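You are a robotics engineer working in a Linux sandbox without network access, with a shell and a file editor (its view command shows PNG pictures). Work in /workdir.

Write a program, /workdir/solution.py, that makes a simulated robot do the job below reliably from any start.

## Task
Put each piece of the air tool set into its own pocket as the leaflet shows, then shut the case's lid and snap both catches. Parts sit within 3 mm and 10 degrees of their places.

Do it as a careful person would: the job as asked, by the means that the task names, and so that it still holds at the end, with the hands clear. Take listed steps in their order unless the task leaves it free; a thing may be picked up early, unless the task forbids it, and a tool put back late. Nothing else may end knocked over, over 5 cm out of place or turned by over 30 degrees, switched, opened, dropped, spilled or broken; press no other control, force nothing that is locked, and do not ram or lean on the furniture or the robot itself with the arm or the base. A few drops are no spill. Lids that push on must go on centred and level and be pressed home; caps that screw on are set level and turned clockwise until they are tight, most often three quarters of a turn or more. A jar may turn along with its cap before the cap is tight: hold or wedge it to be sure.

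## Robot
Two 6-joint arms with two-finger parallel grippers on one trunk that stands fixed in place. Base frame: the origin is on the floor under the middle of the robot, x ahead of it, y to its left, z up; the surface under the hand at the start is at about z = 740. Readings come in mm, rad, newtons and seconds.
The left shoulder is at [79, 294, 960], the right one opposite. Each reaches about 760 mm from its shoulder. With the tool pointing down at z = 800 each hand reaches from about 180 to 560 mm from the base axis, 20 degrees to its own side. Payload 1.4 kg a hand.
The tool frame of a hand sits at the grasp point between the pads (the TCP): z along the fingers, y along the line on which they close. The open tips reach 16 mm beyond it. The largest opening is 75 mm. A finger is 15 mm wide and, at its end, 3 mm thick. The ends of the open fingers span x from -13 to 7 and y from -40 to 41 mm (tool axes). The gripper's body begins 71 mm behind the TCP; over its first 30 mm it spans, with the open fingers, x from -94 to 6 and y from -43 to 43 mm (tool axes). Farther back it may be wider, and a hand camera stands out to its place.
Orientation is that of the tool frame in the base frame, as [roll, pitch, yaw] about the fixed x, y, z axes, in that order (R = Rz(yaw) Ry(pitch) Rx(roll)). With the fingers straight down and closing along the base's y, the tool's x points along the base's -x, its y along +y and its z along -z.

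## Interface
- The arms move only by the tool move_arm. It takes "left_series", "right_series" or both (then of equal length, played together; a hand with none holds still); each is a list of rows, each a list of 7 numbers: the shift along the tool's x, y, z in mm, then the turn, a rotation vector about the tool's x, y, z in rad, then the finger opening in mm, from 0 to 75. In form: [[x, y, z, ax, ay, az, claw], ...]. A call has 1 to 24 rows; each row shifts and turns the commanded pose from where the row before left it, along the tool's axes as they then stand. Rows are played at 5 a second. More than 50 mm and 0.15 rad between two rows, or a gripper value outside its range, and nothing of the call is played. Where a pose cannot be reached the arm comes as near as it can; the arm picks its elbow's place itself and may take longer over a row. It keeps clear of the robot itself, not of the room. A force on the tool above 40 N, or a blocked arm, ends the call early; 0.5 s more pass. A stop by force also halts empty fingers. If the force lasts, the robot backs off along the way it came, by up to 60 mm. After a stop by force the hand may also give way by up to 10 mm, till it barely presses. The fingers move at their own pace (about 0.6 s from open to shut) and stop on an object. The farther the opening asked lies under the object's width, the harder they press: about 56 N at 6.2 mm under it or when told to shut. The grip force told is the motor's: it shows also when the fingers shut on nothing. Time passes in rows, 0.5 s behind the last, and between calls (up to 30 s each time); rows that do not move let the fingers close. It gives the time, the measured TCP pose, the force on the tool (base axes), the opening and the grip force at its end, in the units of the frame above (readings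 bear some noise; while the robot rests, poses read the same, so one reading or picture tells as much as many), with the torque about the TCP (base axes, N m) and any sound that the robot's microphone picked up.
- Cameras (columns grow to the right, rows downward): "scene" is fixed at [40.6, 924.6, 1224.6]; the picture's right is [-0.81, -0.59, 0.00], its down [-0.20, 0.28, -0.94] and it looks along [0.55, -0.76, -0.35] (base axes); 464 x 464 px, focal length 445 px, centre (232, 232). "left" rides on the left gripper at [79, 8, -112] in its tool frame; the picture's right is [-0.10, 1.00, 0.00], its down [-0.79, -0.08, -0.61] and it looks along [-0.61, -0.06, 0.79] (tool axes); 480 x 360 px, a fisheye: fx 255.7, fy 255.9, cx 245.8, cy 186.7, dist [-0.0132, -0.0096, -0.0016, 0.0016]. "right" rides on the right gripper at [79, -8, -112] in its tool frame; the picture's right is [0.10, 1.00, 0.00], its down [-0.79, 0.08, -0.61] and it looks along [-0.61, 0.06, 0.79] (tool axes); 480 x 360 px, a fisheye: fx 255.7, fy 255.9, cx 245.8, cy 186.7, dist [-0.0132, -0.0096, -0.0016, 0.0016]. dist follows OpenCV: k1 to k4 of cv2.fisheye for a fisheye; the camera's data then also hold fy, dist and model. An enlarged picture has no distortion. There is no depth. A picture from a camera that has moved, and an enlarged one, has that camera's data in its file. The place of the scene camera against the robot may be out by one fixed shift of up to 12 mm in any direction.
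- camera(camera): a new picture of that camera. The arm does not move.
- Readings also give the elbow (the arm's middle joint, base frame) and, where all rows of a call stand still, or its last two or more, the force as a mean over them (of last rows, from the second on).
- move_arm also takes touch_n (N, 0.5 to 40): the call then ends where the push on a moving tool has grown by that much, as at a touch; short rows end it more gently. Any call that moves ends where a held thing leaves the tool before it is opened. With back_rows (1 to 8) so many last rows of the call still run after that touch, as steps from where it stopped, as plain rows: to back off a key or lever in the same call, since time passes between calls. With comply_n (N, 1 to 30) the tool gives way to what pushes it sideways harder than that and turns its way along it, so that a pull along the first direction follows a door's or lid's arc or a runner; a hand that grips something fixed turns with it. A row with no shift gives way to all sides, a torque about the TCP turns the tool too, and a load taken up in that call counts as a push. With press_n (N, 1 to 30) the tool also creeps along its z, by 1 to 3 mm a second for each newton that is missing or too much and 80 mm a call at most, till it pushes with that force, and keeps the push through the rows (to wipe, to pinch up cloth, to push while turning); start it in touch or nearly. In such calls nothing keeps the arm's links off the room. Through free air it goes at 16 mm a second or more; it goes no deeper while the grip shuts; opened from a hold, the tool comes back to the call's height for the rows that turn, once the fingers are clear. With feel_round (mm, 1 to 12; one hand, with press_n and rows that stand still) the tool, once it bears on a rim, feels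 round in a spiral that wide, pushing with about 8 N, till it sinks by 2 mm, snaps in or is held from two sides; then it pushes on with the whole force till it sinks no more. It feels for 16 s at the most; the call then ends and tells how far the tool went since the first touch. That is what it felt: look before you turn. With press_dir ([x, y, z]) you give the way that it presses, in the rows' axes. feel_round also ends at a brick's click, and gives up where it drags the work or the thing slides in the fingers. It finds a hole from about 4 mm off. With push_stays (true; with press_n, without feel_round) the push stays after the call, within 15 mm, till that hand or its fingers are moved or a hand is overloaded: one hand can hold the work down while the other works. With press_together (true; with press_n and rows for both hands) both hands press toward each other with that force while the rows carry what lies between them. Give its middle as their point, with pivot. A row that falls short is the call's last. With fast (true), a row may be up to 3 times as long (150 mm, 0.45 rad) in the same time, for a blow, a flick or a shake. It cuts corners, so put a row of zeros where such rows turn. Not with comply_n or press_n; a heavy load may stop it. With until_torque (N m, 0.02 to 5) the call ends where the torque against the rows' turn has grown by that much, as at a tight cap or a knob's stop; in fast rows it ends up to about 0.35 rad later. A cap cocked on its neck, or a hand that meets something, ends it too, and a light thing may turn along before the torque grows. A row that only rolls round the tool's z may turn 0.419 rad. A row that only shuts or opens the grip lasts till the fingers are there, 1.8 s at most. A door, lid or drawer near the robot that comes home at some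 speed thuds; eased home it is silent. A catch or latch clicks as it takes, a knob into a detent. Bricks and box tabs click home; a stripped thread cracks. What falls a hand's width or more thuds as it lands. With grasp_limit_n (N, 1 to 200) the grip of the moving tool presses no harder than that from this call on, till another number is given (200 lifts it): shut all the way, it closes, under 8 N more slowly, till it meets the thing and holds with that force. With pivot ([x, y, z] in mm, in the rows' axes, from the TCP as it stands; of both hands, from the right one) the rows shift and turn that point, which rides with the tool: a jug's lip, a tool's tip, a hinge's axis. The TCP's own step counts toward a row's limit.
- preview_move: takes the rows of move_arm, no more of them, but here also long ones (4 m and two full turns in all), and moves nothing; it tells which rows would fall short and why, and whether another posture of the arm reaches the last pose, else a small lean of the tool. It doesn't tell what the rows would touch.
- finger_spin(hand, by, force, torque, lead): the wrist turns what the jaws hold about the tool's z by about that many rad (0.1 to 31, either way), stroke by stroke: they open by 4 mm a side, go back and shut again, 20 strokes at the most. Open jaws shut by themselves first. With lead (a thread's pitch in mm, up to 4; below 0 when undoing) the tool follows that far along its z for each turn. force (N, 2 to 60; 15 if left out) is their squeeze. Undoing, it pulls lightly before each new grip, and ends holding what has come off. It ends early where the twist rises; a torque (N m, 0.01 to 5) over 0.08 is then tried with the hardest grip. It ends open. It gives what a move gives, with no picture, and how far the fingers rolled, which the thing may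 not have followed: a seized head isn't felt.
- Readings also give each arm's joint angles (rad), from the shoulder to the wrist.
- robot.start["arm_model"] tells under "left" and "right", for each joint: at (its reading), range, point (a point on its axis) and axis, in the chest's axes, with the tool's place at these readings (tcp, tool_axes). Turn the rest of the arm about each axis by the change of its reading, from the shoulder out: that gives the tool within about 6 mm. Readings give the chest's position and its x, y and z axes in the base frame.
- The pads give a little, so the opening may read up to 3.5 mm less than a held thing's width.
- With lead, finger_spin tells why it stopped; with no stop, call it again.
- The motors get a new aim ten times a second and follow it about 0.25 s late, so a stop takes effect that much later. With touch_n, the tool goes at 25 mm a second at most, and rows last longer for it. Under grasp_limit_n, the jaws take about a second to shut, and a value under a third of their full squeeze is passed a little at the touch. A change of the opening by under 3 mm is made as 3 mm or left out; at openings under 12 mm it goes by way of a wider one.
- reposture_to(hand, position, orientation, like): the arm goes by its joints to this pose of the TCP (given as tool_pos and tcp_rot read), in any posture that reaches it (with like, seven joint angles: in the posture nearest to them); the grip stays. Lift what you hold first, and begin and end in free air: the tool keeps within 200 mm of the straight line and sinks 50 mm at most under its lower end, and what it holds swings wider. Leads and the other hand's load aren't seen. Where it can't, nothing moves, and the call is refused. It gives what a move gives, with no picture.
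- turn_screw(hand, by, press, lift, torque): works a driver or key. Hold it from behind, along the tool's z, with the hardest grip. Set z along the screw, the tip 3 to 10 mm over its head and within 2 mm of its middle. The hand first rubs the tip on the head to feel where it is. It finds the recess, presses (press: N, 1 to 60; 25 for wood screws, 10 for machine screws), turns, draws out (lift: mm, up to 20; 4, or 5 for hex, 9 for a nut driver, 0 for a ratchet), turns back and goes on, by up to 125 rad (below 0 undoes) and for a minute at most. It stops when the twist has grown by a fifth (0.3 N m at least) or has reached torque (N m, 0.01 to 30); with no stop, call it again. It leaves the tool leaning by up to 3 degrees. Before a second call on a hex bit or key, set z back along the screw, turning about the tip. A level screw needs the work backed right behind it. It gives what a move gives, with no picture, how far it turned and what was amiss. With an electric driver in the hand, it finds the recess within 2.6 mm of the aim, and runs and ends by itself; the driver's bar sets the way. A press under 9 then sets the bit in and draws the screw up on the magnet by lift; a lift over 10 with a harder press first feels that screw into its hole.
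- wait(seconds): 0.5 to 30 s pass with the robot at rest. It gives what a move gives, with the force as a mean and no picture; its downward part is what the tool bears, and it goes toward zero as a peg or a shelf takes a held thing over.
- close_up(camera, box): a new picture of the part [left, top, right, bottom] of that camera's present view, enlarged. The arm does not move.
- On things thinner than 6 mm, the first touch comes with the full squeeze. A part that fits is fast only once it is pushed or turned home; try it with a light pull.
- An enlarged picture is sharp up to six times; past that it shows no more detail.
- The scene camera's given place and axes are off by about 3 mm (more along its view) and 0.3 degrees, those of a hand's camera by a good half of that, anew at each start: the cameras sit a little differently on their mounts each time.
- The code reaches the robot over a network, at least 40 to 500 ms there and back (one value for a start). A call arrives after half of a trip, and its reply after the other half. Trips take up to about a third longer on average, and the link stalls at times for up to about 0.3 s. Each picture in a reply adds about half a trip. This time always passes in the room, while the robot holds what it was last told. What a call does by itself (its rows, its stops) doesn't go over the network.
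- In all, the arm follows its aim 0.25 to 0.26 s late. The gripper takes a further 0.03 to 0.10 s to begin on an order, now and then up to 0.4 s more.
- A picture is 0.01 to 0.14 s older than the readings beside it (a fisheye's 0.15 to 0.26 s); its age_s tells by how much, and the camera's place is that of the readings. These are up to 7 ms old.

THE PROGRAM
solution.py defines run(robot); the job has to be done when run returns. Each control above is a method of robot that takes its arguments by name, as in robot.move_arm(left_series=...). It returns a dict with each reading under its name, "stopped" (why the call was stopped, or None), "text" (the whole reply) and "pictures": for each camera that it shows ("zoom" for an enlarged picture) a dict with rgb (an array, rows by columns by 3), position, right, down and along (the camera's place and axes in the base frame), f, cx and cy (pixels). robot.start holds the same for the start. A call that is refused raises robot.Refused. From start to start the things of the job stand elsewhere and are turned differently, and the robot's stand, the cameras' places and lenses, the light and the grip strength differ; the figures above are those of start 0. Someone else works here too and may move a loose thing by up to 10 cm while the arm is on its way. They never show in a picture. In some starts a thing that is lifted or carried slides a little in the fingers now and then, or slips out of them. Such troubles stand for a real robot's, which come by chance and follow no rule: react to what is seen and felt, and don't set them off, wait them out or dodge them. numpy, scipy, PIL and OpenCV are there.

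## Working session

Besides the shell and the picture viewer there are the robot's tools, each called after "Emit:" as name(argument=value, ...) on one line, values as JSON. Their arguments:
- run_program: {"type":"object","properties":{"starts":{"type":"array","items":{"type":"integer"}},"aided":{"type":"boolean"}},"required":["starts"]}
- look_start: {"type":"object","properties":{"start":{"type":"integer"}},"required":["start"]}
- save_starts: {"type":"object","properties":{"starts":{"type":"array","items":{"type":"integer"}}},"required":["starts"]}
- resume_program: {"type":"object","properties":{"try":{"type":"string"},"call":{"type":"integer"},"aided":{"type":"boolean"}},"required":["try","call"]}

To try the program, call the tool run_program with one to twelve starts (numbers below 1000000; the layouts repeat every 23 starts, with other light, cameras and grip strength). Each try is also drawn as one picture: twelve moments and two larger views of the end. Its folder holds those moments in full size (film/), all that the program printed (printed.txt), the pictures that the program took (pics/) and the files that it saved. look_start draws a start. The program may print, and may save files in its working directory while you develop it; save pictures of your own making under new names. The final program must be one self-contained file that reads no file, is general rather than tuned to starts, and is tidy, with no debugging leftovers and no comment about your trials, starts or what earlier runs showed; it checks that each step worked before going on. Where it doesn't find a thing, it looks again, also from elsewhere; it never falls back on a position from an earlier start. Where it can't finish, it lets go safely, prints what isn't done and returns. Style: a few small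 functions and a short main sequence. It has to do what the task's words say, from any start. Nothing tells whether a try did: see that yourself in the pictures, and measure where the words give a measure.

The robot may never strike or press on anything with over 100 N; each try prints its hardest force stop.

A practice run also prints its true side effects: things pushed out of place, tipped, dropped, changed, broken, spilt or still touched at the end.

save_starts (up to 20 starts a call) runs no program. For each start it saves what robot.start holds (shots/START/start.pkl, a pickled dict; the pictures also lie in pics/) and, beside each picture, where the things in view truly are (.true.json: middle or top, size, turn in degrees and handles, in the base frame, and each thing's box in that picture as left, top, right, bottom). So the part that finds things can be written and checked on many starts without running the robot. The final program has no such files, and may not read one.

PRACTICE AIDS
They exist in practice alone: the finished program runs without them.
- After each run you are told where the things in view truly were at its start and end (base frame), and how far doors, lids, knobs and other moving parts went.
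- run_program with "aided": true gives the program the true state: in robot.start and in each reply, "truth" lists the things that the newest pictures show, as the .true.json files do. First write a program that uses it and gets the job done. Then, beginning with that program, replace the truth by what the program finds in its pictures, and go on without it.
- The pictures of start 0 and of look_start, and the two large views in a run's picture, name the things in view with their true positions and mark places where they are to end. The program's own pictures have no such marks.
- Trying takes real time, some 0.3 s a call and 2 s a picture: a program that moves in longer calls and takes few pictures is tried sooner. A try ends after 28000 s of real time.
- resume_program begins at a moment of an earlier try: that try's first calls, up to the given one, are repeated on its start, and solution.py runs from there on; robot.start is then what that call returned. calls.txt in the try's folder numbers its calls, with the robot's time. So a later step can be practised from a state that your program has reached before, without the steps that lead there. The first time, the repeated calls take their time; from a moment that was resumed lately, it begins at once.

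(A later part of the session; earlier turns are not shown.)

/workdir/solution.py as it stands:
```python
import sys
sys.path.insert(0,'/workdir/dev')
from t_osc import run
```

```bash
cd /workdir; ls; wc -l src/*.py; cat build.py; cat src/j_main.py
```

```text
build.py
dev
n
pics
py
runs
shots
solution.py
src
start0
tmp
    89 src/a_base.py
   278 src/b_models.py
   368 src/c_vision.py
   193 src/d_arm.py
   308 src/e_plan.py
   165 src/f_find.py
   145 src/g_grasp.py
   147 src/h_handle.py
   146 src/i_lid.py
   190 src/j_main.py
  2029 total
"""build.py final | build.py dev NAME (runs dev/NAME.py:run with logging)"""
import sys,glob
src=''.join(open(f).read() for f in sorted(glob.glob('/workdir/src/*.py'))).rstrip()+'\n'
open('/workdir/dev/main.py','w').write(src)
if len(sys.argv)>1 and sys.argv[1]=='final': open('/workdir/solution.py','w').write(src)
elif len(sys.argv)>2:
    open('/workdir/solution.py','w').write(f"import sys\nsys.path.insert(0,'/workdir/dev')\nfrom {sys.argv[2]} import run\n")
print(src.count('\n'),'lines')

# ---------------------------------------------------------------- the job

def put_away(site, arm, way):
    """Put the load down at the end of a way, or of the next best one that the grip allows."""
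    part = arm.load
    for way, margin in itertools.product(WAYS[WAYS.index(way):], (0.5, -2)):
        option = chooser(site, part, way)(replace(arm.grasp, hold=inv(arm.grip), margin=margin), np.inf)
        if option and way == POCKET:
            insert(site, arm, option[1])
            arm.jaws(75)
            return confirm(site, arm, part)
        if option:
            return set_down(site, arm, option[1])
    raise Trouble(f'no place to put the {part.kind.name} down')


def transfer(site, parts, ways):
    """Move one of the parts along the best of the ways that any can take. Gives whether there was such a way."""
    for way, part in itertools.product(ways, parts):
        grasp = best_grasp(site, part, way)
        if grasp:
            if fetch(site, part, grasp):
                put_away(site, grasp.arm, way)
            return True
    return False


def within_reach(site, part):
    return any(can_take(site, part, grasp) for _, grasp in grasps(site, part))


def way_out(site, part, holders):
    """How to get at a part behind the case with some reach to spare: (holder, lid angle, draw, way), or None."""
    best, least = None, np.inf
    stages = (15, 0), (2, 0), (2, FULL_DRAW / 2), (2, FULL_DRAW)
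    for (angle, draw), way, holder in itertools.product(stages, WAYS[1:3], holders):
        trial = site.supposing(draw, lid=angle, holder=holder)
        grasp = least > 3 and can_draw(site, holder, draw) and best_grasp(trial, part, way)
        if grasp and (cost := strain(grasp.arm, part.pose @ grasp.hold) + site.whim()) < least - 0.5:
            best, least = (holder, angle, draw, way), cost
    return best


def fetch_from_behind(site, part):
    """With the lid lowered by one hand, let the other bring out a part and all others that the lid is in the way of.

    Gives whether that may help.
    """
    holders, hindering = lid_arms(site)[::-1 if site.stalls % 2 else 1], in_the_way(site, FULL_DRAW)
    cleared = replace(site, loose=[other for other in site.loose if other not in hindering])
    plan = way_out(cleared, part, holders)
    if plan and plan[2] and transfer(site, hindering, WAYS[1:3]):
        return True
    plan = way_out(site, part, holders) if hindering else plan
    if not plan:
        return False
    blocked = [other for other in site.loose if other is not part and not within_reach(site, other)]
    take_lid(site, plan[0])
    for _ in range(3):
        holder, angle, draw, way = plan
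        draw_case(site, draw)
        swing_lid(site, angle)
        transfer(site, [part], [way])
        plan = part in site.loose and way_out(site, part, [holder])
        if not plan:
            break
    for other in blocked * 2:
        if other in site.loose:
            transfer(site, [other], [way])
    open_lid(site)
    relocate_case(site, holder)
    return True


def peek(site):
    take_lid(site, lid_arms(site)[0])
    swing_lid(site, 15)
    look_behind(site, site.other(site.holder))
    open_lid(site)


def search(site, kind):
    """Look for a missing part: round where it last was, then standing anywhere, then lying anywhere."""
    missing, tiles = site.missing(kind), block((300, 480, 660), range(-540, 541, 180), [TABLE + 10])
    steps = [lambda: survey(site, -150), lambda: peek(site), lambda: survey(site, 100), lambda: hunt(site, kind, tiles)]
    lost = [part for part in site.handled if part.kind is kind and part not in site.loose + site.packed]
    if lost:
        last = np.array([*lost[-1].middle[:2], site.floor(lost[-1].middle) + 8])
        foam = apply(site.case, block((-55, 0, 55), (-105, -35, 35, 105), [8]))
        near, foam = (sorted(points, key=lambda point: norm(point - last)) for points in (tiles, foam))
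        steps = [lambda: inspect(site, kind, last), lambda: hunt(site, kind, [last, *near[:4]]),
                 lambda: any(inspect(site, kind, spot) for spot in foam if norm(spot - last) < 200),
                 lambda: hunt(site, kind, near[4:9]), *steps]
    for step in steps:
        step()
        if site.missing(kind) < missing:
            site.handled = [part for part in site.handled if part not in lost[-1:]]
            return
    raise Trouble(f'the {kind.name} was not found')


def advance(site, kind):
    """Bring a part of the kind into its pocket, or one step nearer to it."""
    if site.missing(kind):
        return search(site, kind)
    parts = [part for part in site.loose if part.kind is kind]
    parts = [part for part in parts if not part.stands] or parts
    part = parts[0]
    crowd = [other for other in site.loose
             if other is not part and norm(other.middle - part.middle) < kind.radius + other.kind.radius + 25]
    if not (transfer(site, parts, WAYS) or part.stands and fetch_from_behind(site, part)
            or transfer(site, crowd, WAYS[1:])):
        inward = unit((site.nearest_arm(part.middle).base - part.middle) * (1, 1, 0))
        part.pose = pose(6 * inward) @ part.pose        # from close by it may look nearer


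def pack(site, kind):
    for _ in range(6 + 4 * len(kind.seats)):
        if site.counts()[kind]:
            advance(site, kind)
    if site.counts()[kind]:
        raise Trouble(f'the {kind.name} cannot be brought to its pocket')


def pack_again(site):
    """Look at every pocket, and put right what has come out of place."""
    review(site)
    for kind in KINDS:
        pack(site, kind)


def recover(site):
    """Get the hands clear and empty, the case's place known and, while there is more to pack, the lid open."""
    if site.holder and site.holder.gap < TAB_WIDTH - 6:
        leave_lid(site)
        site.lid = LID_OPEN
    for arm in site.free_arms():
        if arm.tool[2, 3] < TABLE + 120:
            arm.line(raised(arm.tool, 50), 8)
    if not site.holder:
        relocate_case(site, min(site.arms, key=lambda arm: distance(arm.tool, site.case)))
    for arm in site.arms:
        if arm.load:
            put_away(site, arm, WAYS[1])
    if not site.holder and not site.lid and any(site.counts().values()):
        take_lid(site, lid_arms(site)[0])
    if site.holder:
        open_lid(site)


def insist(site, step, *args):
    """Do a step, trying again after trouble. Gives whether it is done."""
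    for attempt in range(7):
        try:
            if attempt and site.home is not None:
                recover(site)
            step(site, *args)
            return True
        except Trouble as trouble:
            print(f'Setback: {trouble}.')
    return False


def withdraw(site):
    """Let go of everything and take the hands away, as far as that can be done."""
    with contextlib.suppress(Trouble):
        if site.holder or any(arm.load for arm in site.arms):
            recover(site)
    for arm in site.arms:
        with contextlib.suppress(Trouble):
            if arm.load:
                arm.line(raised(arm.tool, TABLE - arm.tool[2, 3]), 5, touch_n=15)
                release(arm)
            if arm is site.holder:
                leave_lid(site)
            if site.case is not None:
                park(site, arm)


def run(robot):
    site = Site([Arm(robot, side) for side in ('left', 'right')])
    steps = [('find the case', calibrate), ('find the parts', survey),
             *((f'pack the {kind.name}', pack, kind) for kind in KINDS),
             ('check the pockets', pack_again), ('shut the lid', shut_lid),
             *((f'snap the {arm.side} catch', snap, arm, catch) for arm, catch in zip(site.arms, CATCHES))]
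    while steps and insist(site, *steps[0][1:]):
        del steps[0]
    withdraw(site)
    print('Not done: ' + ', '.join(step[0] for step in steps) if steps else 'The case is packed, shut and snapped.')
```

```bash
cd /workdir; cat src/h_handle.py
```

```text
# ---------------------------------------------------------------- picking up and putting down

def regrip_fits(view, arm):
    """Fits of the load to a picture, from ever wilder guesses of how it may have shifted and turned in the jaws."""
    kind, across = arm.load.kind, heading(inv(arm.grip) @ turned(Z, 90))
    turns = [(0, 0, 0)] + [axis * angle for axis in (Y, Z) for angle in (-0.2, 0.2, -0.4, 0.4)]
    for shift, turn in itertools.product((0 * X, -5 * X, 5 * X, 5 * Z), turns):
        guess = arm.tool @ pose(PINCH + shift, turn) @ pose(-PINCH) @ arm.grip
        yield fit(view, kind.shape, guess, (0.7, 3, 3, 2, 0.3, 4 if kind.period else 0.1), SPANS, across)


def see_load(arm, border=12, fresh=False):
    """Measure how the part lies in the jaws. Gives the view. A grip that is not fresh is kept unless it shows wrong."""
    part, shape, held, met = arm.load, arm.load.kind.shape, arm.tool @ arm.grip, 0
    view = arm.look(apply(held, shape.middle), part.kind.radius + border)
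    bare = View(view.picture, view.camera, view.screens[:1])
    if not fresh:
        met = fit(bare, shape, held, [0.12] * 6, (1, 0.5))[1]
        slid = fit(bare, shape, held, (0.12, 0.12, 3, 2, 0.3, 0.3), SPANS, heading(inv(arm.grip) @ turned(Z, 90)))
        held, met = slid if slid[1] > met + 0.12 else (held, met)
    if met < 0.6:
        met = max(met + 0.2, 0.5)
        for found in regrip_fits(bare, arm):
            held, met = max((held, met), found, key=lambda entry: entry[1])
            if found[1] > 0.75:
                break
    part.pose, arm.grip = held, inv(arm.tool) @ held
    view.screens[1] = (shape, held)
    return view


def pick(site, part, grasp):
    """From above a part, take it and lift it clear."""
    arm, lift = grasp.arm, grasp.lift(part.pose)
    arm.opening = grasp.opening
    arm.line(raised(part.pose @ grasp.hold, lift - 8), 10, still=1)
    seen, met = track(look_at_part(site, arm, part, 20), part)
    T = (seen if met > 0.55 else part.pose) @ grasp.hold
    aim = raised(T, arm.sinks)
    if arm.lower(aim, touch_n=18) and distance(arm.tool, aim) > 3:
        arm.line(raised(T, lift))
        raise Trouble(f'the fingers met something on their way to the {part.kind.name}')
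    arm.jaws(0, grasp_limit_n=40)
    if not -4 < arm.gap - grasp.width < 8:
        arm.jaws(grasp.opening)
        arm.line(raised(T, lift))
        raise Trouble(f'the jaws missed the {part.kind.name}')
    site.loose.remove(part)
    arm.load, arm.grasp = part, replace(grasp, width=arm.gap)
    arm.grip = pose((inv(arm.tool) @ aim)[:3, 3] * (1, 0, 1)) @ inv(grasp.hold)
    arm.line(raised(T, 18), 6, still=1)
    see_load(arm, fresh=True)
    arm.sinks += np.clip(0.4 * (part.pose @ grasp.hold - arm.tool)[2, 3], -1, 1)


def fetch(site, part, grasp):
    """Look at a part from close by and pick it up. Gives False where it lies so that the grasp no longer suits."""
    arm = grasp.arm
    site.handled.append(part)
    site.stalls += 1
    bearable = strain(arm, part.pose @ grasp.hold) + 1 + site.stalls
    for _ in range(2):
        arm.opening = min(grasp.opening + 15, 75)
        travel(site, arm, grasp.above(part.pose))
        if not (look_again(site, arm, part) and strain(arm, part.pose @ grasp.hold) < bearable
                and can_take(site, part, grasp, 5)):
            return False
        if distance(arm.tool, grasp.above(part.pose)) < 20:
            break
    pick(site, part, grasp)
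    return True


def release(arm):
    """Open the jaws and draw the hand up. Gives the part."""
    part, arm.load, opening = arm.load, None, min(arm.grasp.width + 9, arm.grasp.opening)
    arm.jaws(opening)
    for _ in range(5):
        if arm.gap < opening - 2:       # wedged in a pocket, the fingers would lift the case
            arm.jaws(0)
            arm.nudge(3 * Z)
            arm.jaws(opening)
    arm.line(raised(arm.tool, arm.grasp.lift(arm.tool @ arm.grip) + 5), 8, still=1)
    return part


def set_down(site, arm, place):
    """Stand the load on the table."""
    travel(site, arm, raised(place @ inv(arm.grip), 20))
    see_load(arm)
    arm.line(raised(place @ inv(arm.grip), -2), 2.5, still=1)
    site.loose.append(laid_down(release(arm).kind, place, 45))


def sight_case(site, view):
    """The case's pose as the arm that took the picture has to aim at it."""
    view.screens += [(part.kind.shape, part.pose) for part in site.packed]
    case, met = fit_case(view, site.case, (5, 3, 2, 1, 0.7, 0.5))
    if met < 0.52 or distance(case, site.case) > 12:
        raise Trouble('the case is not where it was')
    return case


def press_in(site, arm, place):
    """Look how far the load has sunk, and press on while it gives. Gives the eye, the case and the load's height."""
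    shape, last = arm.load.kind.shape, 0
    while True:
        view = arm.look(apply(site.case @ place, shape.middle), arm.load.kind.radius + 50)
        case = sight_case(site, view)
        height = (inv(case) @ arm.tool @ arm.grip)[2, 3]
        if not place[2, 3] + 1.5 < height < last - 1.3:
            return view.eye, case, height
        arm.line(raised(arm.tool, max(place[2, 3] - height - 2, -10)), 2, still=1)
        last = height


def insert(site, arm, place):
    """Set the load into its pocket. Each miss tells how far the joints' friction and the eye for depth mislead."""
    kind, place, bias = arm.load.kind, inv(site.case) @ place, np.zeros(6)
    depth = -place[2, 3]
    enough = max(0.7 * depth, 3 + kind.radius / 70)     # a long part can sink some way with one end on the rim
    travel(site, arm, raised(site.case @ place @ inv(arm.grip), depth + 15))
    for attempt in range(14):
        goal = place @ pose((*circle(attempt // 5 * 0.8, sides=5)[2 * attempt % 5], 0))     # later ones feel round
        aim = sight_case(site, see_load(arm, 50)) @ goal @ pose(bias[:3], bias[3:]) @ inv(arm.grip)
        arm.follow([arm.inverse(raised(aim, depth + up)) for up in (9, -min(depth + 3, 7))], 2, still=1)
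        eye, case, height = press_in(site, arm, place)
        if height < -enough:
            break
        if height < -2.1:       # the fingers may bear on the foam: sinking as far once more will do
            enough = max(0.7 * depth - 0.6, 2)
        else:                   # it bears on the rim, so its true height is nil
            foot = arm.tool @ arm.grip
            arm.grip = inv(arm.tool) @ pose(0.7 * np.clip(height, -1.3, 1.5) * unit(foot[:3, 3] - eye)) @ foot
        bias -= 0.35 * np.clip(twist(inv(case @ goal) @ arm.tool @ arm.grip), -2.5, 2.5) * (1, 1, 0, 0, 0, 1)
        arm.line(raised(arm.tool, 16 - min(height, 0)), 6, still=1)
    else:
        raise Trouble(f'the {kind.name} does not go into its pocket')
    for step in range(8):       # the fingers have to open above the foam
        short = 1.5 - lowest_tip(inv(case) @ arm.tool, arm.gap)
        if short > 1.3:
            arm.nudge(Z * min(short, 2)) if step else arm.line(raised(arm.tool, short), 1.5, still=1)
    part = release(arm)
    part.seat = raised(place, depth - kind.depth)
    part.pose = site.case @ part.seat
    site.packed.append(part)
```

```bash
cd /workdir; cat src/a_base.py src/d_arm.py
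```

```text
"""Pack the air tool set into its case, shut the lid and snap both catches.

Lengths are in mm. A pose is a 4 x 4 matrix, in the base frame unless its use says otherwise.
"""
import contextlib
import itertools
import math
from dataclasses import dataclass, field, replace

import cv2
import numpy as np
from numpy.linalg import inv, norm
from scipy import fft
from scipy.ndimage import map_coordinates
from scipy.optimize import least_squares
from scipy.spatial import ConvexHull
from scipy.spatial.transform import Rotation

TABLE = 740.0
X, Y, Z = np.eye(3)


class Trouble(Exception):
    """A step did not go as planned."""


# ---------------------------------------------------------------- geometry

def pose(shift=(0, 0, 0), turn=(0, 0, 0)):
    """A pose from a shift and a rotation vector in radians."""
    angle = math.hypot(*turn)
    x, y, z = (float(part) / (angle or 1) for part in turn)
    c, s, k = math.cos(angle), math.sin(angle), 1 - math.cos(angle)
    return np.array([(x * x * k + c, x * y * k - z * s, x * z * k + y * s, shift[0]),
                     (x * y * k + z * s, y * y * k + c, y * z * k - x * s, shift[1]),
                     (x * z * k - y * s, y * z * k + x * s, z * z * k + c, shift[2]), (0, 0, 0, 1)], float)


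def turned(axis, degrees):
    return pose(turn=axis * math.radians(degrees))


def apply(T, points):
    return np.asarray(points, float) @ T[:3, :3].T + T[:3, 3]


def twist(T):
    """The shift and the rotation vector of a pose, as six numbers."""
    return np.r_[T[:3, 3], cv2.Rodrigues(T[:3, :3])[0].ravel()]


def blend(A, B, share):
    """The pose that share of the straight way from A to B."""
    step = twist(inv(A) @ B) * share
    return A @ pose(step[:3], step[3:])


def distance(A, B):
    return norm(A[:3, 3] - B[:3, 3])


def merit_of(entry):
    return entry[0]


def heading(T):
    return np.degrees(np.arctan2(T[1, 0], T[0, 0]))


def tilt(T):
    return np.degrees(np.arccos(np.clip(T[2, 2], -1, 1)))


def unit(vectors):
    return vectors / (norm(vectors, axis=-1, keepdims=True) + 1e-12)


def ramp(value, low, high):
    return np.clip((value - low) / (high - low), 0, 1)


def hand(point, yaw=0, pitch=0, roll=0):
    """A tool pose. Pitch 0 points the fingers down, a negative one tips them toward the yaw; roll tips the jaws."""
    return pose(point) @ turned(Z, yaw) @ turned(X, roll) @ turned(Y, 180 + pitch)


def raised(T, height):
    return pose(Z * height) @ T


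# ---------------------------------------------------------------- arms

JOINT_RANGE = np.array([(-2.5, 2.9), (-1.45, 1.97), (0.42, 2.95), (-1.45, 1.45), (0.15, 3.0), (-1.98, 1.98)])
SAG = np.radians([0, 0.7, 0.5, 6, -4, 0])                       # bend of each joint per unit of gravity_load
BACKLASH = np.radians([0.155, 0.05, 0.02, 0.03, 0.05, 0.05])    # half the play between a motor and its link
DRAG = np.radians([0.36, 0.6, 0.45, 0.32, 0.26, 0.3])           # how far a moving link trails its command
LEVER = np.array([450, 450, 350, 240, 170, 70])                 # mm that a joint moves the load per radian
WRIST = np.array([-44, 0, -166.3])                              # where the last two axes meet, in the tool frame


def gravity_load(q):
    forearm = q[1] + q[2] - np.pi / 2
    wrist = 0.153 * math.cos(forearm + q[3])
    elbow = wrist + 0.456 * math.cos(forearm) + 0.112 * math.sin(forearm)
    return np.array([0, elbow + 0.828 * math.sin(q[1]), elbow, wrist, -0.078 * math.cos(q[4]), 0])


def camera_pose(picture):
    axes = np.c_[picture['right'], picture['down'], picture['along']]
    return pose(picture['position'], Rotation.from_matrix(axes).as_rotvec())


class Arm:
    """One arm with its gripper and camera. Joint angles q are true ones; only the motors' are read and commanded."""

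    def __init__(self, robot, side):
        self.robot, self.side, self.sign = robot, side, 1 if side == 'left' else -1
        self.base = np.array([60, 300 * self.sign, 960.0])
        self.lens = robot.start['pictures'][side]
        self.given_mount = inv(self.read_pose(robot.start)) @ camera_pose(self.lens)
        self.errors = np.zeros(12)      # of the joints' zeros and of the camera's mount
        self.pinch = None               # where the camera sees the fingertips, in its own frame
        self.motors = self.inverse(self.read_pose(robot.start))
        self.command = self.motors.copy()
        self.play = np.zeros(6)
        self.gap, self.opening = robot.start[side + '_finger_gap'], 75.0
        self.load = None                # the part in the jaws
        self.grip = None                # its pose in the tool frame
        self.grasp = None               # how it was taken
        self.sinks = 1.0                # how much too deep the fingers tend to go down on a part
        self.clicked = False            # whether the last move made a catch click

    def call(self, control, **arguments):
        try:
            return getattr(self.robot, control)(**arguments)
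        except self.robot.Refused as refusal:
            raise Trouble(f'the robot refused a call: {refusal}') from refusal

    def read_pose(self, reply):
        return pose(reply[self.side + '_tool_pos'],
                    Rotation.from_euler('xyz', reply[self.side + '_tcp_rot']).as_rotvec())

    def frames(self, q):
        """Frames of the elbow, the wrist and the tool."""
        shoulder = pose(self.base, Z * -self.sign * q[0]) @ pose(X * 20, Y * q[1])
        elbow = shoulder @ pose(Z * 264, Y * (q[2] - np.pi / 2))
        wrist = elbow @ pose((245, 0, 60), Y * (q[3] - np.pi / 2))
        flange = wrist @ pose(Z * -74, X * self.sign * (q[4] - np.pi / 2)) @ pose(turn=Z * self.sign * q[5])
        return elbow, wrist, flange @ turned(Y, 180) @ pose(-WRIST)

    def forward(self, q):
        return self.frames(q)[2]

    def inverse(self, T):
        """The joint angles of a tool pose, whatever their ranges; the arm is stretched where it falls short."""
        x, y, z = (apply(T, WRIST) - self.base).tolist()
        azimuth = math.atan2(y, x)
        R = (pose(turn=(0, 0, -azimuth)) @ T).tolist()
        pitch, roll, spin = math.atan2(-R[0][2], -R[2][2]), math.asin(R[1][2]), math.atan2(-R[1][0], R[1][1])
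        out, up = math.hypot(x, y) - 20 + 74 * math.sin(pitch), z + 74 * math.cos(pitch)
        upper, lower = 264, math.hypot(245, 60)
        bend = math.acos(min(max((out ** 2 + up ** 2 - upper ** 2 - lower ** 2) / (2 * upper * lower), -1), 1))
        shoulder = math.atan2(out, up) - math.atan2(lower * math.sin(bend), upper + lower * math.cos(bend))
        elbow = bend + math.atan2(60, 245)
        return np.array([-self.sign * azimuth, shoulder, elbow, pitch + math.pi - shoulder - elbow,
                         math.pi / 2 + self.sign * roll, self.sign * spin])

    def motors_for(self, q):
        return q - self.errors[:6] - SAG * gravity_load(q)

    def room(self, q):
        """The least angle that any joint has left before its stop or the arm's full stretch."""
        motors = self.motors_for(q)
        return min(*(motors - JOINT_RANGE[:, 0]), *(JOINT_RANGE[:, 1] - motors), q[2] - JOINT_RANGE[2, 0])

    @property
    def bent(self):
        """The joint angles but for the errors of their zeros."""
        return self.motors + self.play + SAG * gravity_load(self.motors + self.errors[:6])

    @property
    def q(self):
        return self.bent + self.errors[:6]

    @property
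    def tool(self):
        return self.forward(self.q)

    @property
    def mount(self):
        return self.given_mount @ pose(self.errors[6:9], self.errors[9:])

    def give_up_aim(self, reply):
        """After a row fell short, let the command be the measured pose, as it is after other stops. Gives why."""
        with contextlib.suppress(Trouble):
            self.call('reposture_to', hand=self.side, position=reply[self.side + '_tool_pos'],
                      orientation=reply[self.side + '_tcp_rot'], like=reply[self.side + '_joint angles'])
        return 'a pose is out of reach'

    def run(self, commands, still=0, **options):
        """Play commanded motor angles, one a row. Gives why the move stopped early, or None."""
        rows = []
        for a, b in itertools.pairwise(map(self.forward, (self.command, *commands))):
            count = int(max(norm(twist(inv(a) @ b).reshape(2, 3), axis=1) / (48, 0.14))) + 1
            rows += [twist(inv(blend(a, b, i / count)) @ blend(a, b, (i + 1) / count)) for i in range(count)]
        stretched = still and commands and commands[-1][2] < 0.72        # there the elbow is slow to come to rest
        rows += [np.zeros(6)] * (still + 5 if stretched else still)
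        self.clicked = False
        for first in range(0, len(rows), 24):
            series = [[*map(float, row), float(self.opening)] for row in rows[first:first + 24]]
            reply = self.call('move_arm', **{self.side + '_series': series}, **options)
            stopped = reply['stopped'] or ('out of reach' in reply['text'] and self.give_up_aim(reply))
            self.clicked |= 'click' in str(reply.get('heard'))
            if stopped:
                break
        before, self.motors = self.motors, self.inverse(self.read_pose(reply))
        self.gap = reply[self.side + '_finger_gap']
        self.play = np.clip(self.play - (self.motors - before), -BACKLASH, BACKLASH)
        self.command = self.motors.copy() if stopped else [self.command, *commands][-1]
        if self.load and (self.gap < max(self.grasp.width - 7, 3) or 'left the tool' in str(stopped)):
            part, self.load = self.load, None
            part.pose = self.tool @ self.grip
            raise Trouble(f'the {part.kind.name} slipped out of the jaws')
        return stopped

    def follow(self, path, pace=35, **options):
        """Go through joint angles with a gentle start and end, in rows of at most pace mm that lead the friction."""
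        path = [self.q, *path]
        fine = np.vstack([np.linspace(a, b, 8, endpoint=False) for a, b in zip(path, path[1:])] + path[-1:])
        steps = np.array([twist(inv(a) @ b) for a, b in itertools.pairwise(map(self.forward, fine))])
        run = np.r_[0, np.cumsum(np.maximum(norm(steps[:, :3], axis=1), norm(steps[:, 3:], axis=1) * 320) / pace)]
        rows = np.arange(int(run[-1]) + 3)
        marks = np.cumsum(np.minimum(np.minimum(rows, rows[::-1]) + 1, 3))
        commands, last, lead = [], path[0], self.command - self.motors_for(path[0])
        for q in np.array([np.interp(marks * run[-1] / marks[-1], run, joint) for joint in fine.T]).T:
            last, lead = q, np.clip(lead + 3 * (q - last), -DRAG, DRAG)
            commands.append(self.motors_for(q) + lead)
        return self.run(commands, **options)

    def line(self, T, pace=15, **options):
        """Move the tool straight to a pose."""
        n = int(distance(self.tool, T) / 15) + 1
        return self.follow([self.inverse(blend(self.tool, T, (i + 1) / n)) for i in range(n)], pace, **options)

    def lower(self, T, **options):
        """Come down slowly onto a pose; where the readings then show a miss, rise and aim off by it.

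        The options hold for the first descent only, since friction in turning round feels like a touch.
        """
        aim, tolerance = T, 2 if self.inverse(T)[2] > 0.6 else 5      # a stretched arm corrects erratically
        for _ in range(3):
            stopped = self.follow([self.inverse(raised(aim, 10)), self.inverse(aim)], 2.2, still=1, **options)
            if stopped or distance(self.tool, T) < tolerance:
                break
            aim, options = pose(0.8 * (T - self.tool)[:3, 3]) @ aim, {}
        return stopped

    def nudge(self, shift, turn=(0, 0, 0)):
        """Shift the command rather than the aim, so that small steps add up until the friction gives."""
        return self.run([self.command + self.inverse(pose(shift) @ self.tool @ pose(turn=turn)) - self.q], still=2)

    def jaws(self, opening, **options):
        self.opening = float(np.clip(opening, 0, 75))
        return self.run([], still=3, **options)

    def screens(self):
        """The gripper and its load, as things that block the camera's view."""
        solids = PALM[:1] + [finger for solid in FINGER for finger in both_fingers(solid, self.gap)]
        screens = [(Shape(*((BLACK, solid) for solid in solids)), self.tool)]
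        return screens + ([(self.load.kind.shape, self.tool @ self.grip)] if self.load else [])

    def look(self, point=None, radius=0):
        """A picture: of the whole view, or enlarged round a point."""
        camera = self.tool @ self.mount
        if point is None:
            return View(self.call('camera', camera=self.side)['pictures'][self.side], camera, self.screens())
        whole = View(self.lens, camera)
        half = np.clip(self.lens['f'] * np.arctan2(radius, norm(point - whole.eye)), 30, 150)
        middle = np.clip(whole.project(point), half, whole.size - half)
        box = [int(v) for v in np.r_[middle - half, middle + half]]
        return View(self.call('close_up', camera=self.side, box=box)['pictures']['zoom'], camera, self.screens())
```

```bash
cd /workdir; cat src/e_plan.py
```

```text
# ---------------------------------------------------------------- the workplace, and ways through it

CHANCE = np.random.default_rng(0)
BODY = [((-200, -400, 0), (166, 400, 850)), ((-200, -400, 0), (30, 400, 1100)),
        ((-200, 225, 0), (125, 375, 1020)), ((-200, -375, 0), (125, -225, 1020))]


@dataclass
class Site:
    """What is known of the workplace."""
    arms: list
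    case: np.ndarray = None
    home: np.ndarray = None     # where the case stood at first
    drawn: float = 0        # how far it has been drawn from there toward the robot
    steep: bool = False     # whether the hand on the lid points down, as it has to for sliding the case
    lid: float = LID_OPEN
    holder: Arm = None      # the arm that holds the lid
    tab_miss: np.ndarray = 0    # how far that arm has to aim off at the open lid's tab
    loose: list = field(default_factory=list)
    packed: list = field(default_factory=list)
    handled: list = field(default_factory=list)     # their last poses tell where to look for a missing one
    standing: list = field(default_factory=list)    # spots where the table is known to bear
    stalls: int = 0         # how often a part was gone for since the last one was packed

    def whim(self):
        """A random cost, which grows while the work makes no headway so that other ways get tried."""
        return np.clip(self.stalls - 2, 0, 4) * CHANCE.uniform(-1, 1)

    def other(self, arm):
        return self.arms[arm is self.arms[0]]

    def free_arms(self):
        return [arm for arm in self.arms if arm is not self.holder]

    def nearest_arm(self, point):
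        return min(self.free_arms(), key=lambda arm: norm(arm.base - point))

    def counts(self):
        """How many of each kind are still to lie about."""
        taken = [part.kind for part in self.packed + [arm.load for arm in self.arms] if part]
        return {kind: len(kind.seats) - taken.count(kind) for kind in KINDS}

    def missing(self, kind):
        return self.counts()[kind] - sum(part.kind is kind for part in self.loose)

    def free_seats(self, kind):
        taken = [part.seat for part in self.packed if part.kind is kind]
        return [seat for seat in kind.seats if all(distance(seat, other) > 9 for other in taken)]

    def floor(self, point):
        """The height of the table or the foam below a point."""
        x, y, _ = apply(inv(self.case), point)
        return self.case[2, 3] if -90 < x < 100 and abs(y) < 146 else TABLE

    def move_case(self, case):
        self.case = case
        for part in self.packed:
            part.pose = case @ part.seat

    def supposing(self, drawn, **changes):
        """A copy to plan with, in which the case is drawn that far."""
        case = self.case if drawn == self.drawn else self.home @ pose(X * -drawn)
        packed = [replace(part, pose=case @ part.seat) for part in self.packed]
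        return replace(self, case=case, drawn=drawn, steep=self.steep or drawn > 0, packed=packed, **changes)

    def tab_pose(self, angle):
        """The tool pose that pinches the ends of the lid's tab, so that it can pivot between the pads."""
        shut = np.interp(self.case[0, 3], (400, 490), (-12, -50))       # steep near the robot's body
        shut = max(shut, -20) if self.steep else shut
        pitch = np.interp(angle, (0, 15, 70, LID_OPEN), (shut, shut - 8, -70, -78))
        tab = apply(self.case @ lid_frame(angle), TAB) + self.tab_miss * angle / LID_OPEN
        return hand(tab, heading(self.case), pitch) @ pose((1, 0, -10.5))

    def boxes(self, arm, skip=()):
        """What an arm has to keep off, as (inverse pose, middle, half size). skip holds parts, 'table', 'idle arm'."""
        near = arm.inverse(hand((320, 100 * arm.sign, 790), 0, -35))
        body = arm.forward(near) @ inv(arm.forward(arm.motors_for(near)))    # the robot guards it by its readings
        lid, other = self.case @ lid_frame(self.lid), self.other(arm)
        boxes = [*((body, *box) for box in BODY), (self.case, (-87, -142, -FOAM_HEIGHT), (96, 142, 0)),
                 (lid, LID.low, LID.high), (lid, (-199, -26, 11), (-177, 26, 19))]
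        boxes += [(self.case @ catch, *box) for catch in CATCHES
                  for box in (((-33, -16, 0), (0, 16, 24)), ((-6, -21, -9), (6, 21, 6)))]
        if 'table' not in skip:
            boxes += [(pose(), (-999, -999, 0), (1999, 999, TABLE))]
        if 'idle arm' not in skip or other is self.holder:
            q = other.inverse(self.tab_pose(self.lid)) if other is self.holder else other.q
            elbow, wrist, tool = other.frames(q)
            boxes += [(elbow, (-60, -50, -50), (290, 50, 105)), (wrist, (-50, -45, -115), (100, 45, 45)),
                      (tool, (-100, -55, -200), (105, 55, -60)), (tool, (-60, -50, -60), (8, 50, 16))]
        for part in self.loose + self.packed:
            if part not in skip:
                boxes += [(part.pose, *box) for box in part.kind.boxes]
        frames, lows, highs = map(np.array, zip(*boxes))
        return inv(frames), (lows + highs) / 2, (highs - lows) / 2


def gap_to(boxes, points, radii=0):
    """The least distance from balls to boxes; below zero where they overlap."""
    frames, middles, halves = boxes
    centre = (points.min(0) + points.max(0)) / 2
    rough = np.max(abs(frames[:, :3, :3] @ centre + frames[:, :3, 3] - middles) - halves, 1)
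    least, reach = 99.0, np.max(norm(points - centre, axis=1) + radii)
    for i in np.argsort(rough):
        if rough[i] - reach < least:
            out = abs(apply(frames[i], points) - middles[i]) - halves[i]
            least = min(least, np.min(norm(np.maximum(out, 0), axis=1) + np.minimum(out.max(1), 0) - radii))
    return least


def clearance(arm, q, boxes, gap, load=None):
    """Room round the arm and its load (points in the tool frame), with more asked for the bulky links."""
    elbow, wrist, tool = arm.frames(q)
    forearm = apply(elbow, [(x, 0, 60) for x in range(40, 250, 40)])
    upper_arm, all_but_body = np.linspace(arm.base, elbow[:3, 3], 6), [column[len(BODY):] for column in boxes]
    room = min(gap_to(boxes, apply(tool, np.vstack(both_fingers(FINGER_SKIN, gap)))), gap_to(boxes, forearm, 48),
               gap_to(all_but_body, upper_arm, np.array([55] * 5 + [68])),
               gap_to(boxes, apply(tool, PALM_SKIN), 3), gap_to(boxes, apply(wrist, WRIST_SKIN), 6))
    return room if load is None else min(room, gap_to(boxes, apply(tool, load)))


def stride(a, b):
    return norm((a - b) * LEVER)


def sidestep(arm, q, toward, chance):
    """Random joint angles near a posture, mostly above it and nearer to the shoulder and to another posture."""
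    T, size = arm.forward(q), chance.uniform(15, 110)
    shift = size * (0.8 * Z + 0.3 * unit(arm.base - T[:3, 3]) + chance.normal(0, 0.45, 3))
    q = arm.inverse(pose(shift) @ T @ pose(turn=chance.normal(0, size / 1500, 3)))
    return np.clip(q + (toward - q) * chance.uniform() ** 4 / 2, JOINT_RANGE[:, 0] + 0.1, JOINT_RANGE[:, 1] - 0.1)


def route(site, arm, goal, margin):
    """A free way to joint angles, or None. The room kept grows from what each end has up to the margin."""
    boxes, chance = site.boxes(arm), np.random.default_rng(0)
    load = apply(arm.grip, arm.load.kind.skin) if arm.load else None
    room = lambda q: clearance(arm, q, boxes, max(arm.gap, arm.opening), load)
    ends = [(q, room(q) - 1) for q in (arm.q, goal)]
    safe = lambda q: room(q) >= min(margin, *(spare + margin / 250 * stride(q, end) for end, spare in ends))
    free = lambda a, b: all(map(safe, chance.permutation(np.linspace(a, b, int(stride(a, b) / margin) + 3))))
    trees, way = ([[arm.q]], [[goal]]), [arm.q, goal]
    for count in range(0 if free(*way) else 500):
        tree, other = trees[count % 2], trees[1 - count % 2]
        branch = tree[int(len(tree) * chance.uniform() ** 0.7)]
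        q = sidestep(arm, branch[-1], other[0][0], chance)
        if free(branch[-1], q):
            tree.append(branch + [q])
            nearest = sorted(other, key=lambda twig: stride(twig[-1], q) + chance.uniform(0, 200))[0]
            if free(q, nearest[-1]):
                way = (tree[-1] + nearest[::-1])[::-1 if count % 2 else 1]
                break
        way = None
    for skip in (3, 2, 1, 1) if way else ():
        for i in range(len(way) - skip - 2, -1, -1):
            if i + skip + 1 < len(way) and free(way[i], way[i + skip + 1]):
                del way[i + 1:i + skip + 1]
    return way and way[1:]


def check(stopped):
    if stopped:
        raise Trouble(f'an arm was stopped: {stopped}')


def park_pose(arm):
    return hand((190, 500 * arm.sign, 1000), 50 * arm.sign, -12)


def park(site, arm):
    if arm is not site.holder and distance(arm.tool, park_pose(arm)) > 60:
        travel(site, arm, park_pose(arm), park_other=False)


def travel(site, arm, T, park_other=True):
    """Take the tool to a pose through free air, with the other arm out of the way."""
    if park_other:
        park(site, site.other(arm))
    for margin, pace in ((25, 35), (10, 15)):
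        path = route(site, arm, arm.inverse(T), margin)
        if path:
            check(arm.follow(path, pace, still=1))
            arm.command = arm.command + 0.25 * (arm.q - path[-1])       # the command is never read, only inferred
            return
    raise Trouble(f'no free way for the {arm.side} arm')


def viewpoint(arm, point, yaw, pitch, range_):
    """A tool pose from which the camera sees a point at that range, clear of the fingers."""
    T = hand((0, 0, 0), yaw, pitch)
    return pose(point - apply(T, arm.mount[:3, 3] + range_ * unit(np.array([-0.3, 0, 1])))) @ T


def can_stand(site, arm, T, margin):
    q = arm.inverse(T)
    return arm.room(q) > 0.06 and clearance(arm, q, site.boxes(arm, ['idle arm']), 75) > margin


def face(site, arm, point, turn, pitch, range_):
    """Go to look at a point, as nearly as can be from that turn round it. Gives whether there is such a place."""
    turns = *np.linspace(turn, 0, 4), 25, -25, 50, -50
    for margin, turn, lean, more in itertools.product((30, 12), turns, (0, 8, 16, 30), (0, 60, 120)):
        T = viewpoint(arm, point, azimuth(arm, point) + turn * arm.sign, pitch - lean, range_ + more)
        if can_stand(site, arm, T, margin):
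            travel(site, arm, T)
            return True
    return False


def azimuth(arm, point):
    return np.degrees(np.arctan2(point[1] - arm.base[1], point[0] - arm.base[0]))


# ---------------------------------------------------------------- finding the case and calibrating on it

def search_case(site):
    """Look for the case from where the hands are, then from other places."""
    for spot in (None, (450, 0), (450, 200), (450, -200)):
        for arm in site.arms:
            if spot:
                arm.follow([arm.inverse(hand((300, spot[1] / 2 + 220 * arm.sign, 1040), -25 * arm.sign, -15))])
            view = arm.look()
            rough = spot_case(view, pose((480, 0, TABLE + FOAM_HEIGHT)), (220, 280), range(-24, 25, 4),
                              (0.88, 0.94, 1, 1.06, 1.12))
            case, met = fit_case(view, rough, (12, 8, 5, 3, 2, 1.5, 1))
            if met > 0.7:
                return levelled(case)
    raise Trouble('the case was not found')


def relocate_case(site, arm):
    """Look at the case from above and note where it now stands and whether its lid is open."""
    for turn, pitch, range_ in ((0, -10, 360), (30, -20, 420), (-20, 0, 320)):
        middle = site.case[:3, 3]
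        for radius, reach in ((165, 15), (300, 130)) if face(site, arm, middle, turn, pitch, range_) else ():
            view = arm.look(middle, radius)
            rough = spot_case(view, site.case, (reach, reach), range(-reach // 12 * 3, reach // 4 + 3, 3), [1])
            view.screens += [(part.kind.shape, rough @ part.seat) for part in site.packed]
            case, met = fit_case(view, rough, (6, 4, 2, 1, 0.7))
            lid = LID_OPEN if met > 0.35 and foam_brightness(view, case) > 1.05 else 0
            if met > (0.65 if lid else 0.35):
                site.lid = lid
                return site.move_case(levelled(case))
    raise Trouble('the case was not found again')


def levelled(case):
    return pose((*case[:2, 3], TABLE + FOAM_HEIGHT)) @ turned(Z, heading(case))


def sight_fingers(arm):
    """Note where the fingertips lie before the hand's camera, if they stand out well enough."""
    backs = Shape(*((BLACK, finger) for solid in FINGER for finger in both_fingers(solid, arm.gap + 1.5)))
    view = arm.look(apply(arm.tool, (20, 0, 45)), 65)
    seen, met = fit(View(view.picture, view.camera), backs, arm.tool, (3, 3, 3, 0.05, 0.05, 0.05), (5, *SPANS))
    if met > 0.85:
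        arm.pinch = apply(inv(view.camera) @ seen, PINCH)


def solve_errors(site, sightings):
    """Fit both arms' errors and the case's place to sightings: (arm, its bent angles, its camera in the case).

    Gives the sightings that agree with the fit.
    """
    spread = np.tile(np.r_[np.radians([2] * 6), 1.2, 1.2, 3, np.radians([0.25] * 3)], 2)
    first = site.case

    def misses(x):
        site.arms[0].errors, site.arms[1].errors = (x[:24] * spread).reshape(2, 12)
        site.case = first @ pose((x[24], x[25], 0), Z * x[26] / 100)
        steps = [twist(inv(arm.forward(bent + arm.errors[:6])) @ site.case @ camera @ inv(arm.mount))
                 for arm, bent, camera in sightings]
        tips = [4 * (apply(arm.mount, arm.pinch) - PINCH) for arm in site.arms if arm.pinch is not None]
        return np.r_[np.ravel(np.array(steps) * (2, 2, 2, 450, 450, 450)), np.ravel(tips), x[:24], x[24:] / 30]

    start = np.r_[np.ravel([arm.errors for arm in site.arms]) / spread, 0, 0, 0]
    left = misses(least_squares(misses, start, loss='soft_l1', f_scale=2, max_nfev=15).x)
    return [sighting for i, sighting in enumerate(sightings) if norm(left[6 * i:6 * i + 6]) < 15]


def calibrate(site):
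    """Find the case, and learn from views of it in many postures where the hands and cameras truly are."""
    site.case, sightings = search_case(site), []
    for arm in site.arms:
        seen = len(sightings)
        for turn, pitch, range_, aside in ((0, -10, 360, 0), (50, -15, 300, 40), (75, 5, 260, -40), (15, -40, 330, -70),
                                           (0, 10, 230, 80), (-45, 0, 250, -50), (-70, -15, 300, 60),
                                           (-20, -35, 250, 0), (25, -15, 210, -60), (0, -25, 440, 0)):
            middle = apply(site.case, (-20, aside * arm.sign, 0))
            stands = (viewpoint(arm, middle, azimuth(arm, middle) + turn * arm.sign * share, pitch - lean, range_)
                      for share in (1, 0.7, 0.4) for lean in (0, 15, 30))
            T = next((T for T in stands if can_stand(site, arm, T, 45)), None)
            if T is None:
                continue
            travel(site, arm, T)
            if arm.pinch is None:
                sight_fingers(arm)
            view = arm.look(site.case[:3, 3], 165)
            rough = spot_case(view, site.case, (50, 50), (-6, -3, 0, 3, 6), (0.94, 1, 1.06))
            case, met = fit_case(view, rough, (8, 5, 3, 2, 1, 0.7))
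            if met > 0.7:
                sightings.append((arm, arm.bent, inv(case) @ view.camera))
                solve_errors(site, sightings)
        if len(sightings) - seen < 4:
            raise Trouble(f'the {arm.side} hand could not be calibrated')
    solve_errors(site, solve_errors(site, sightings))
    site.home = site.case
```

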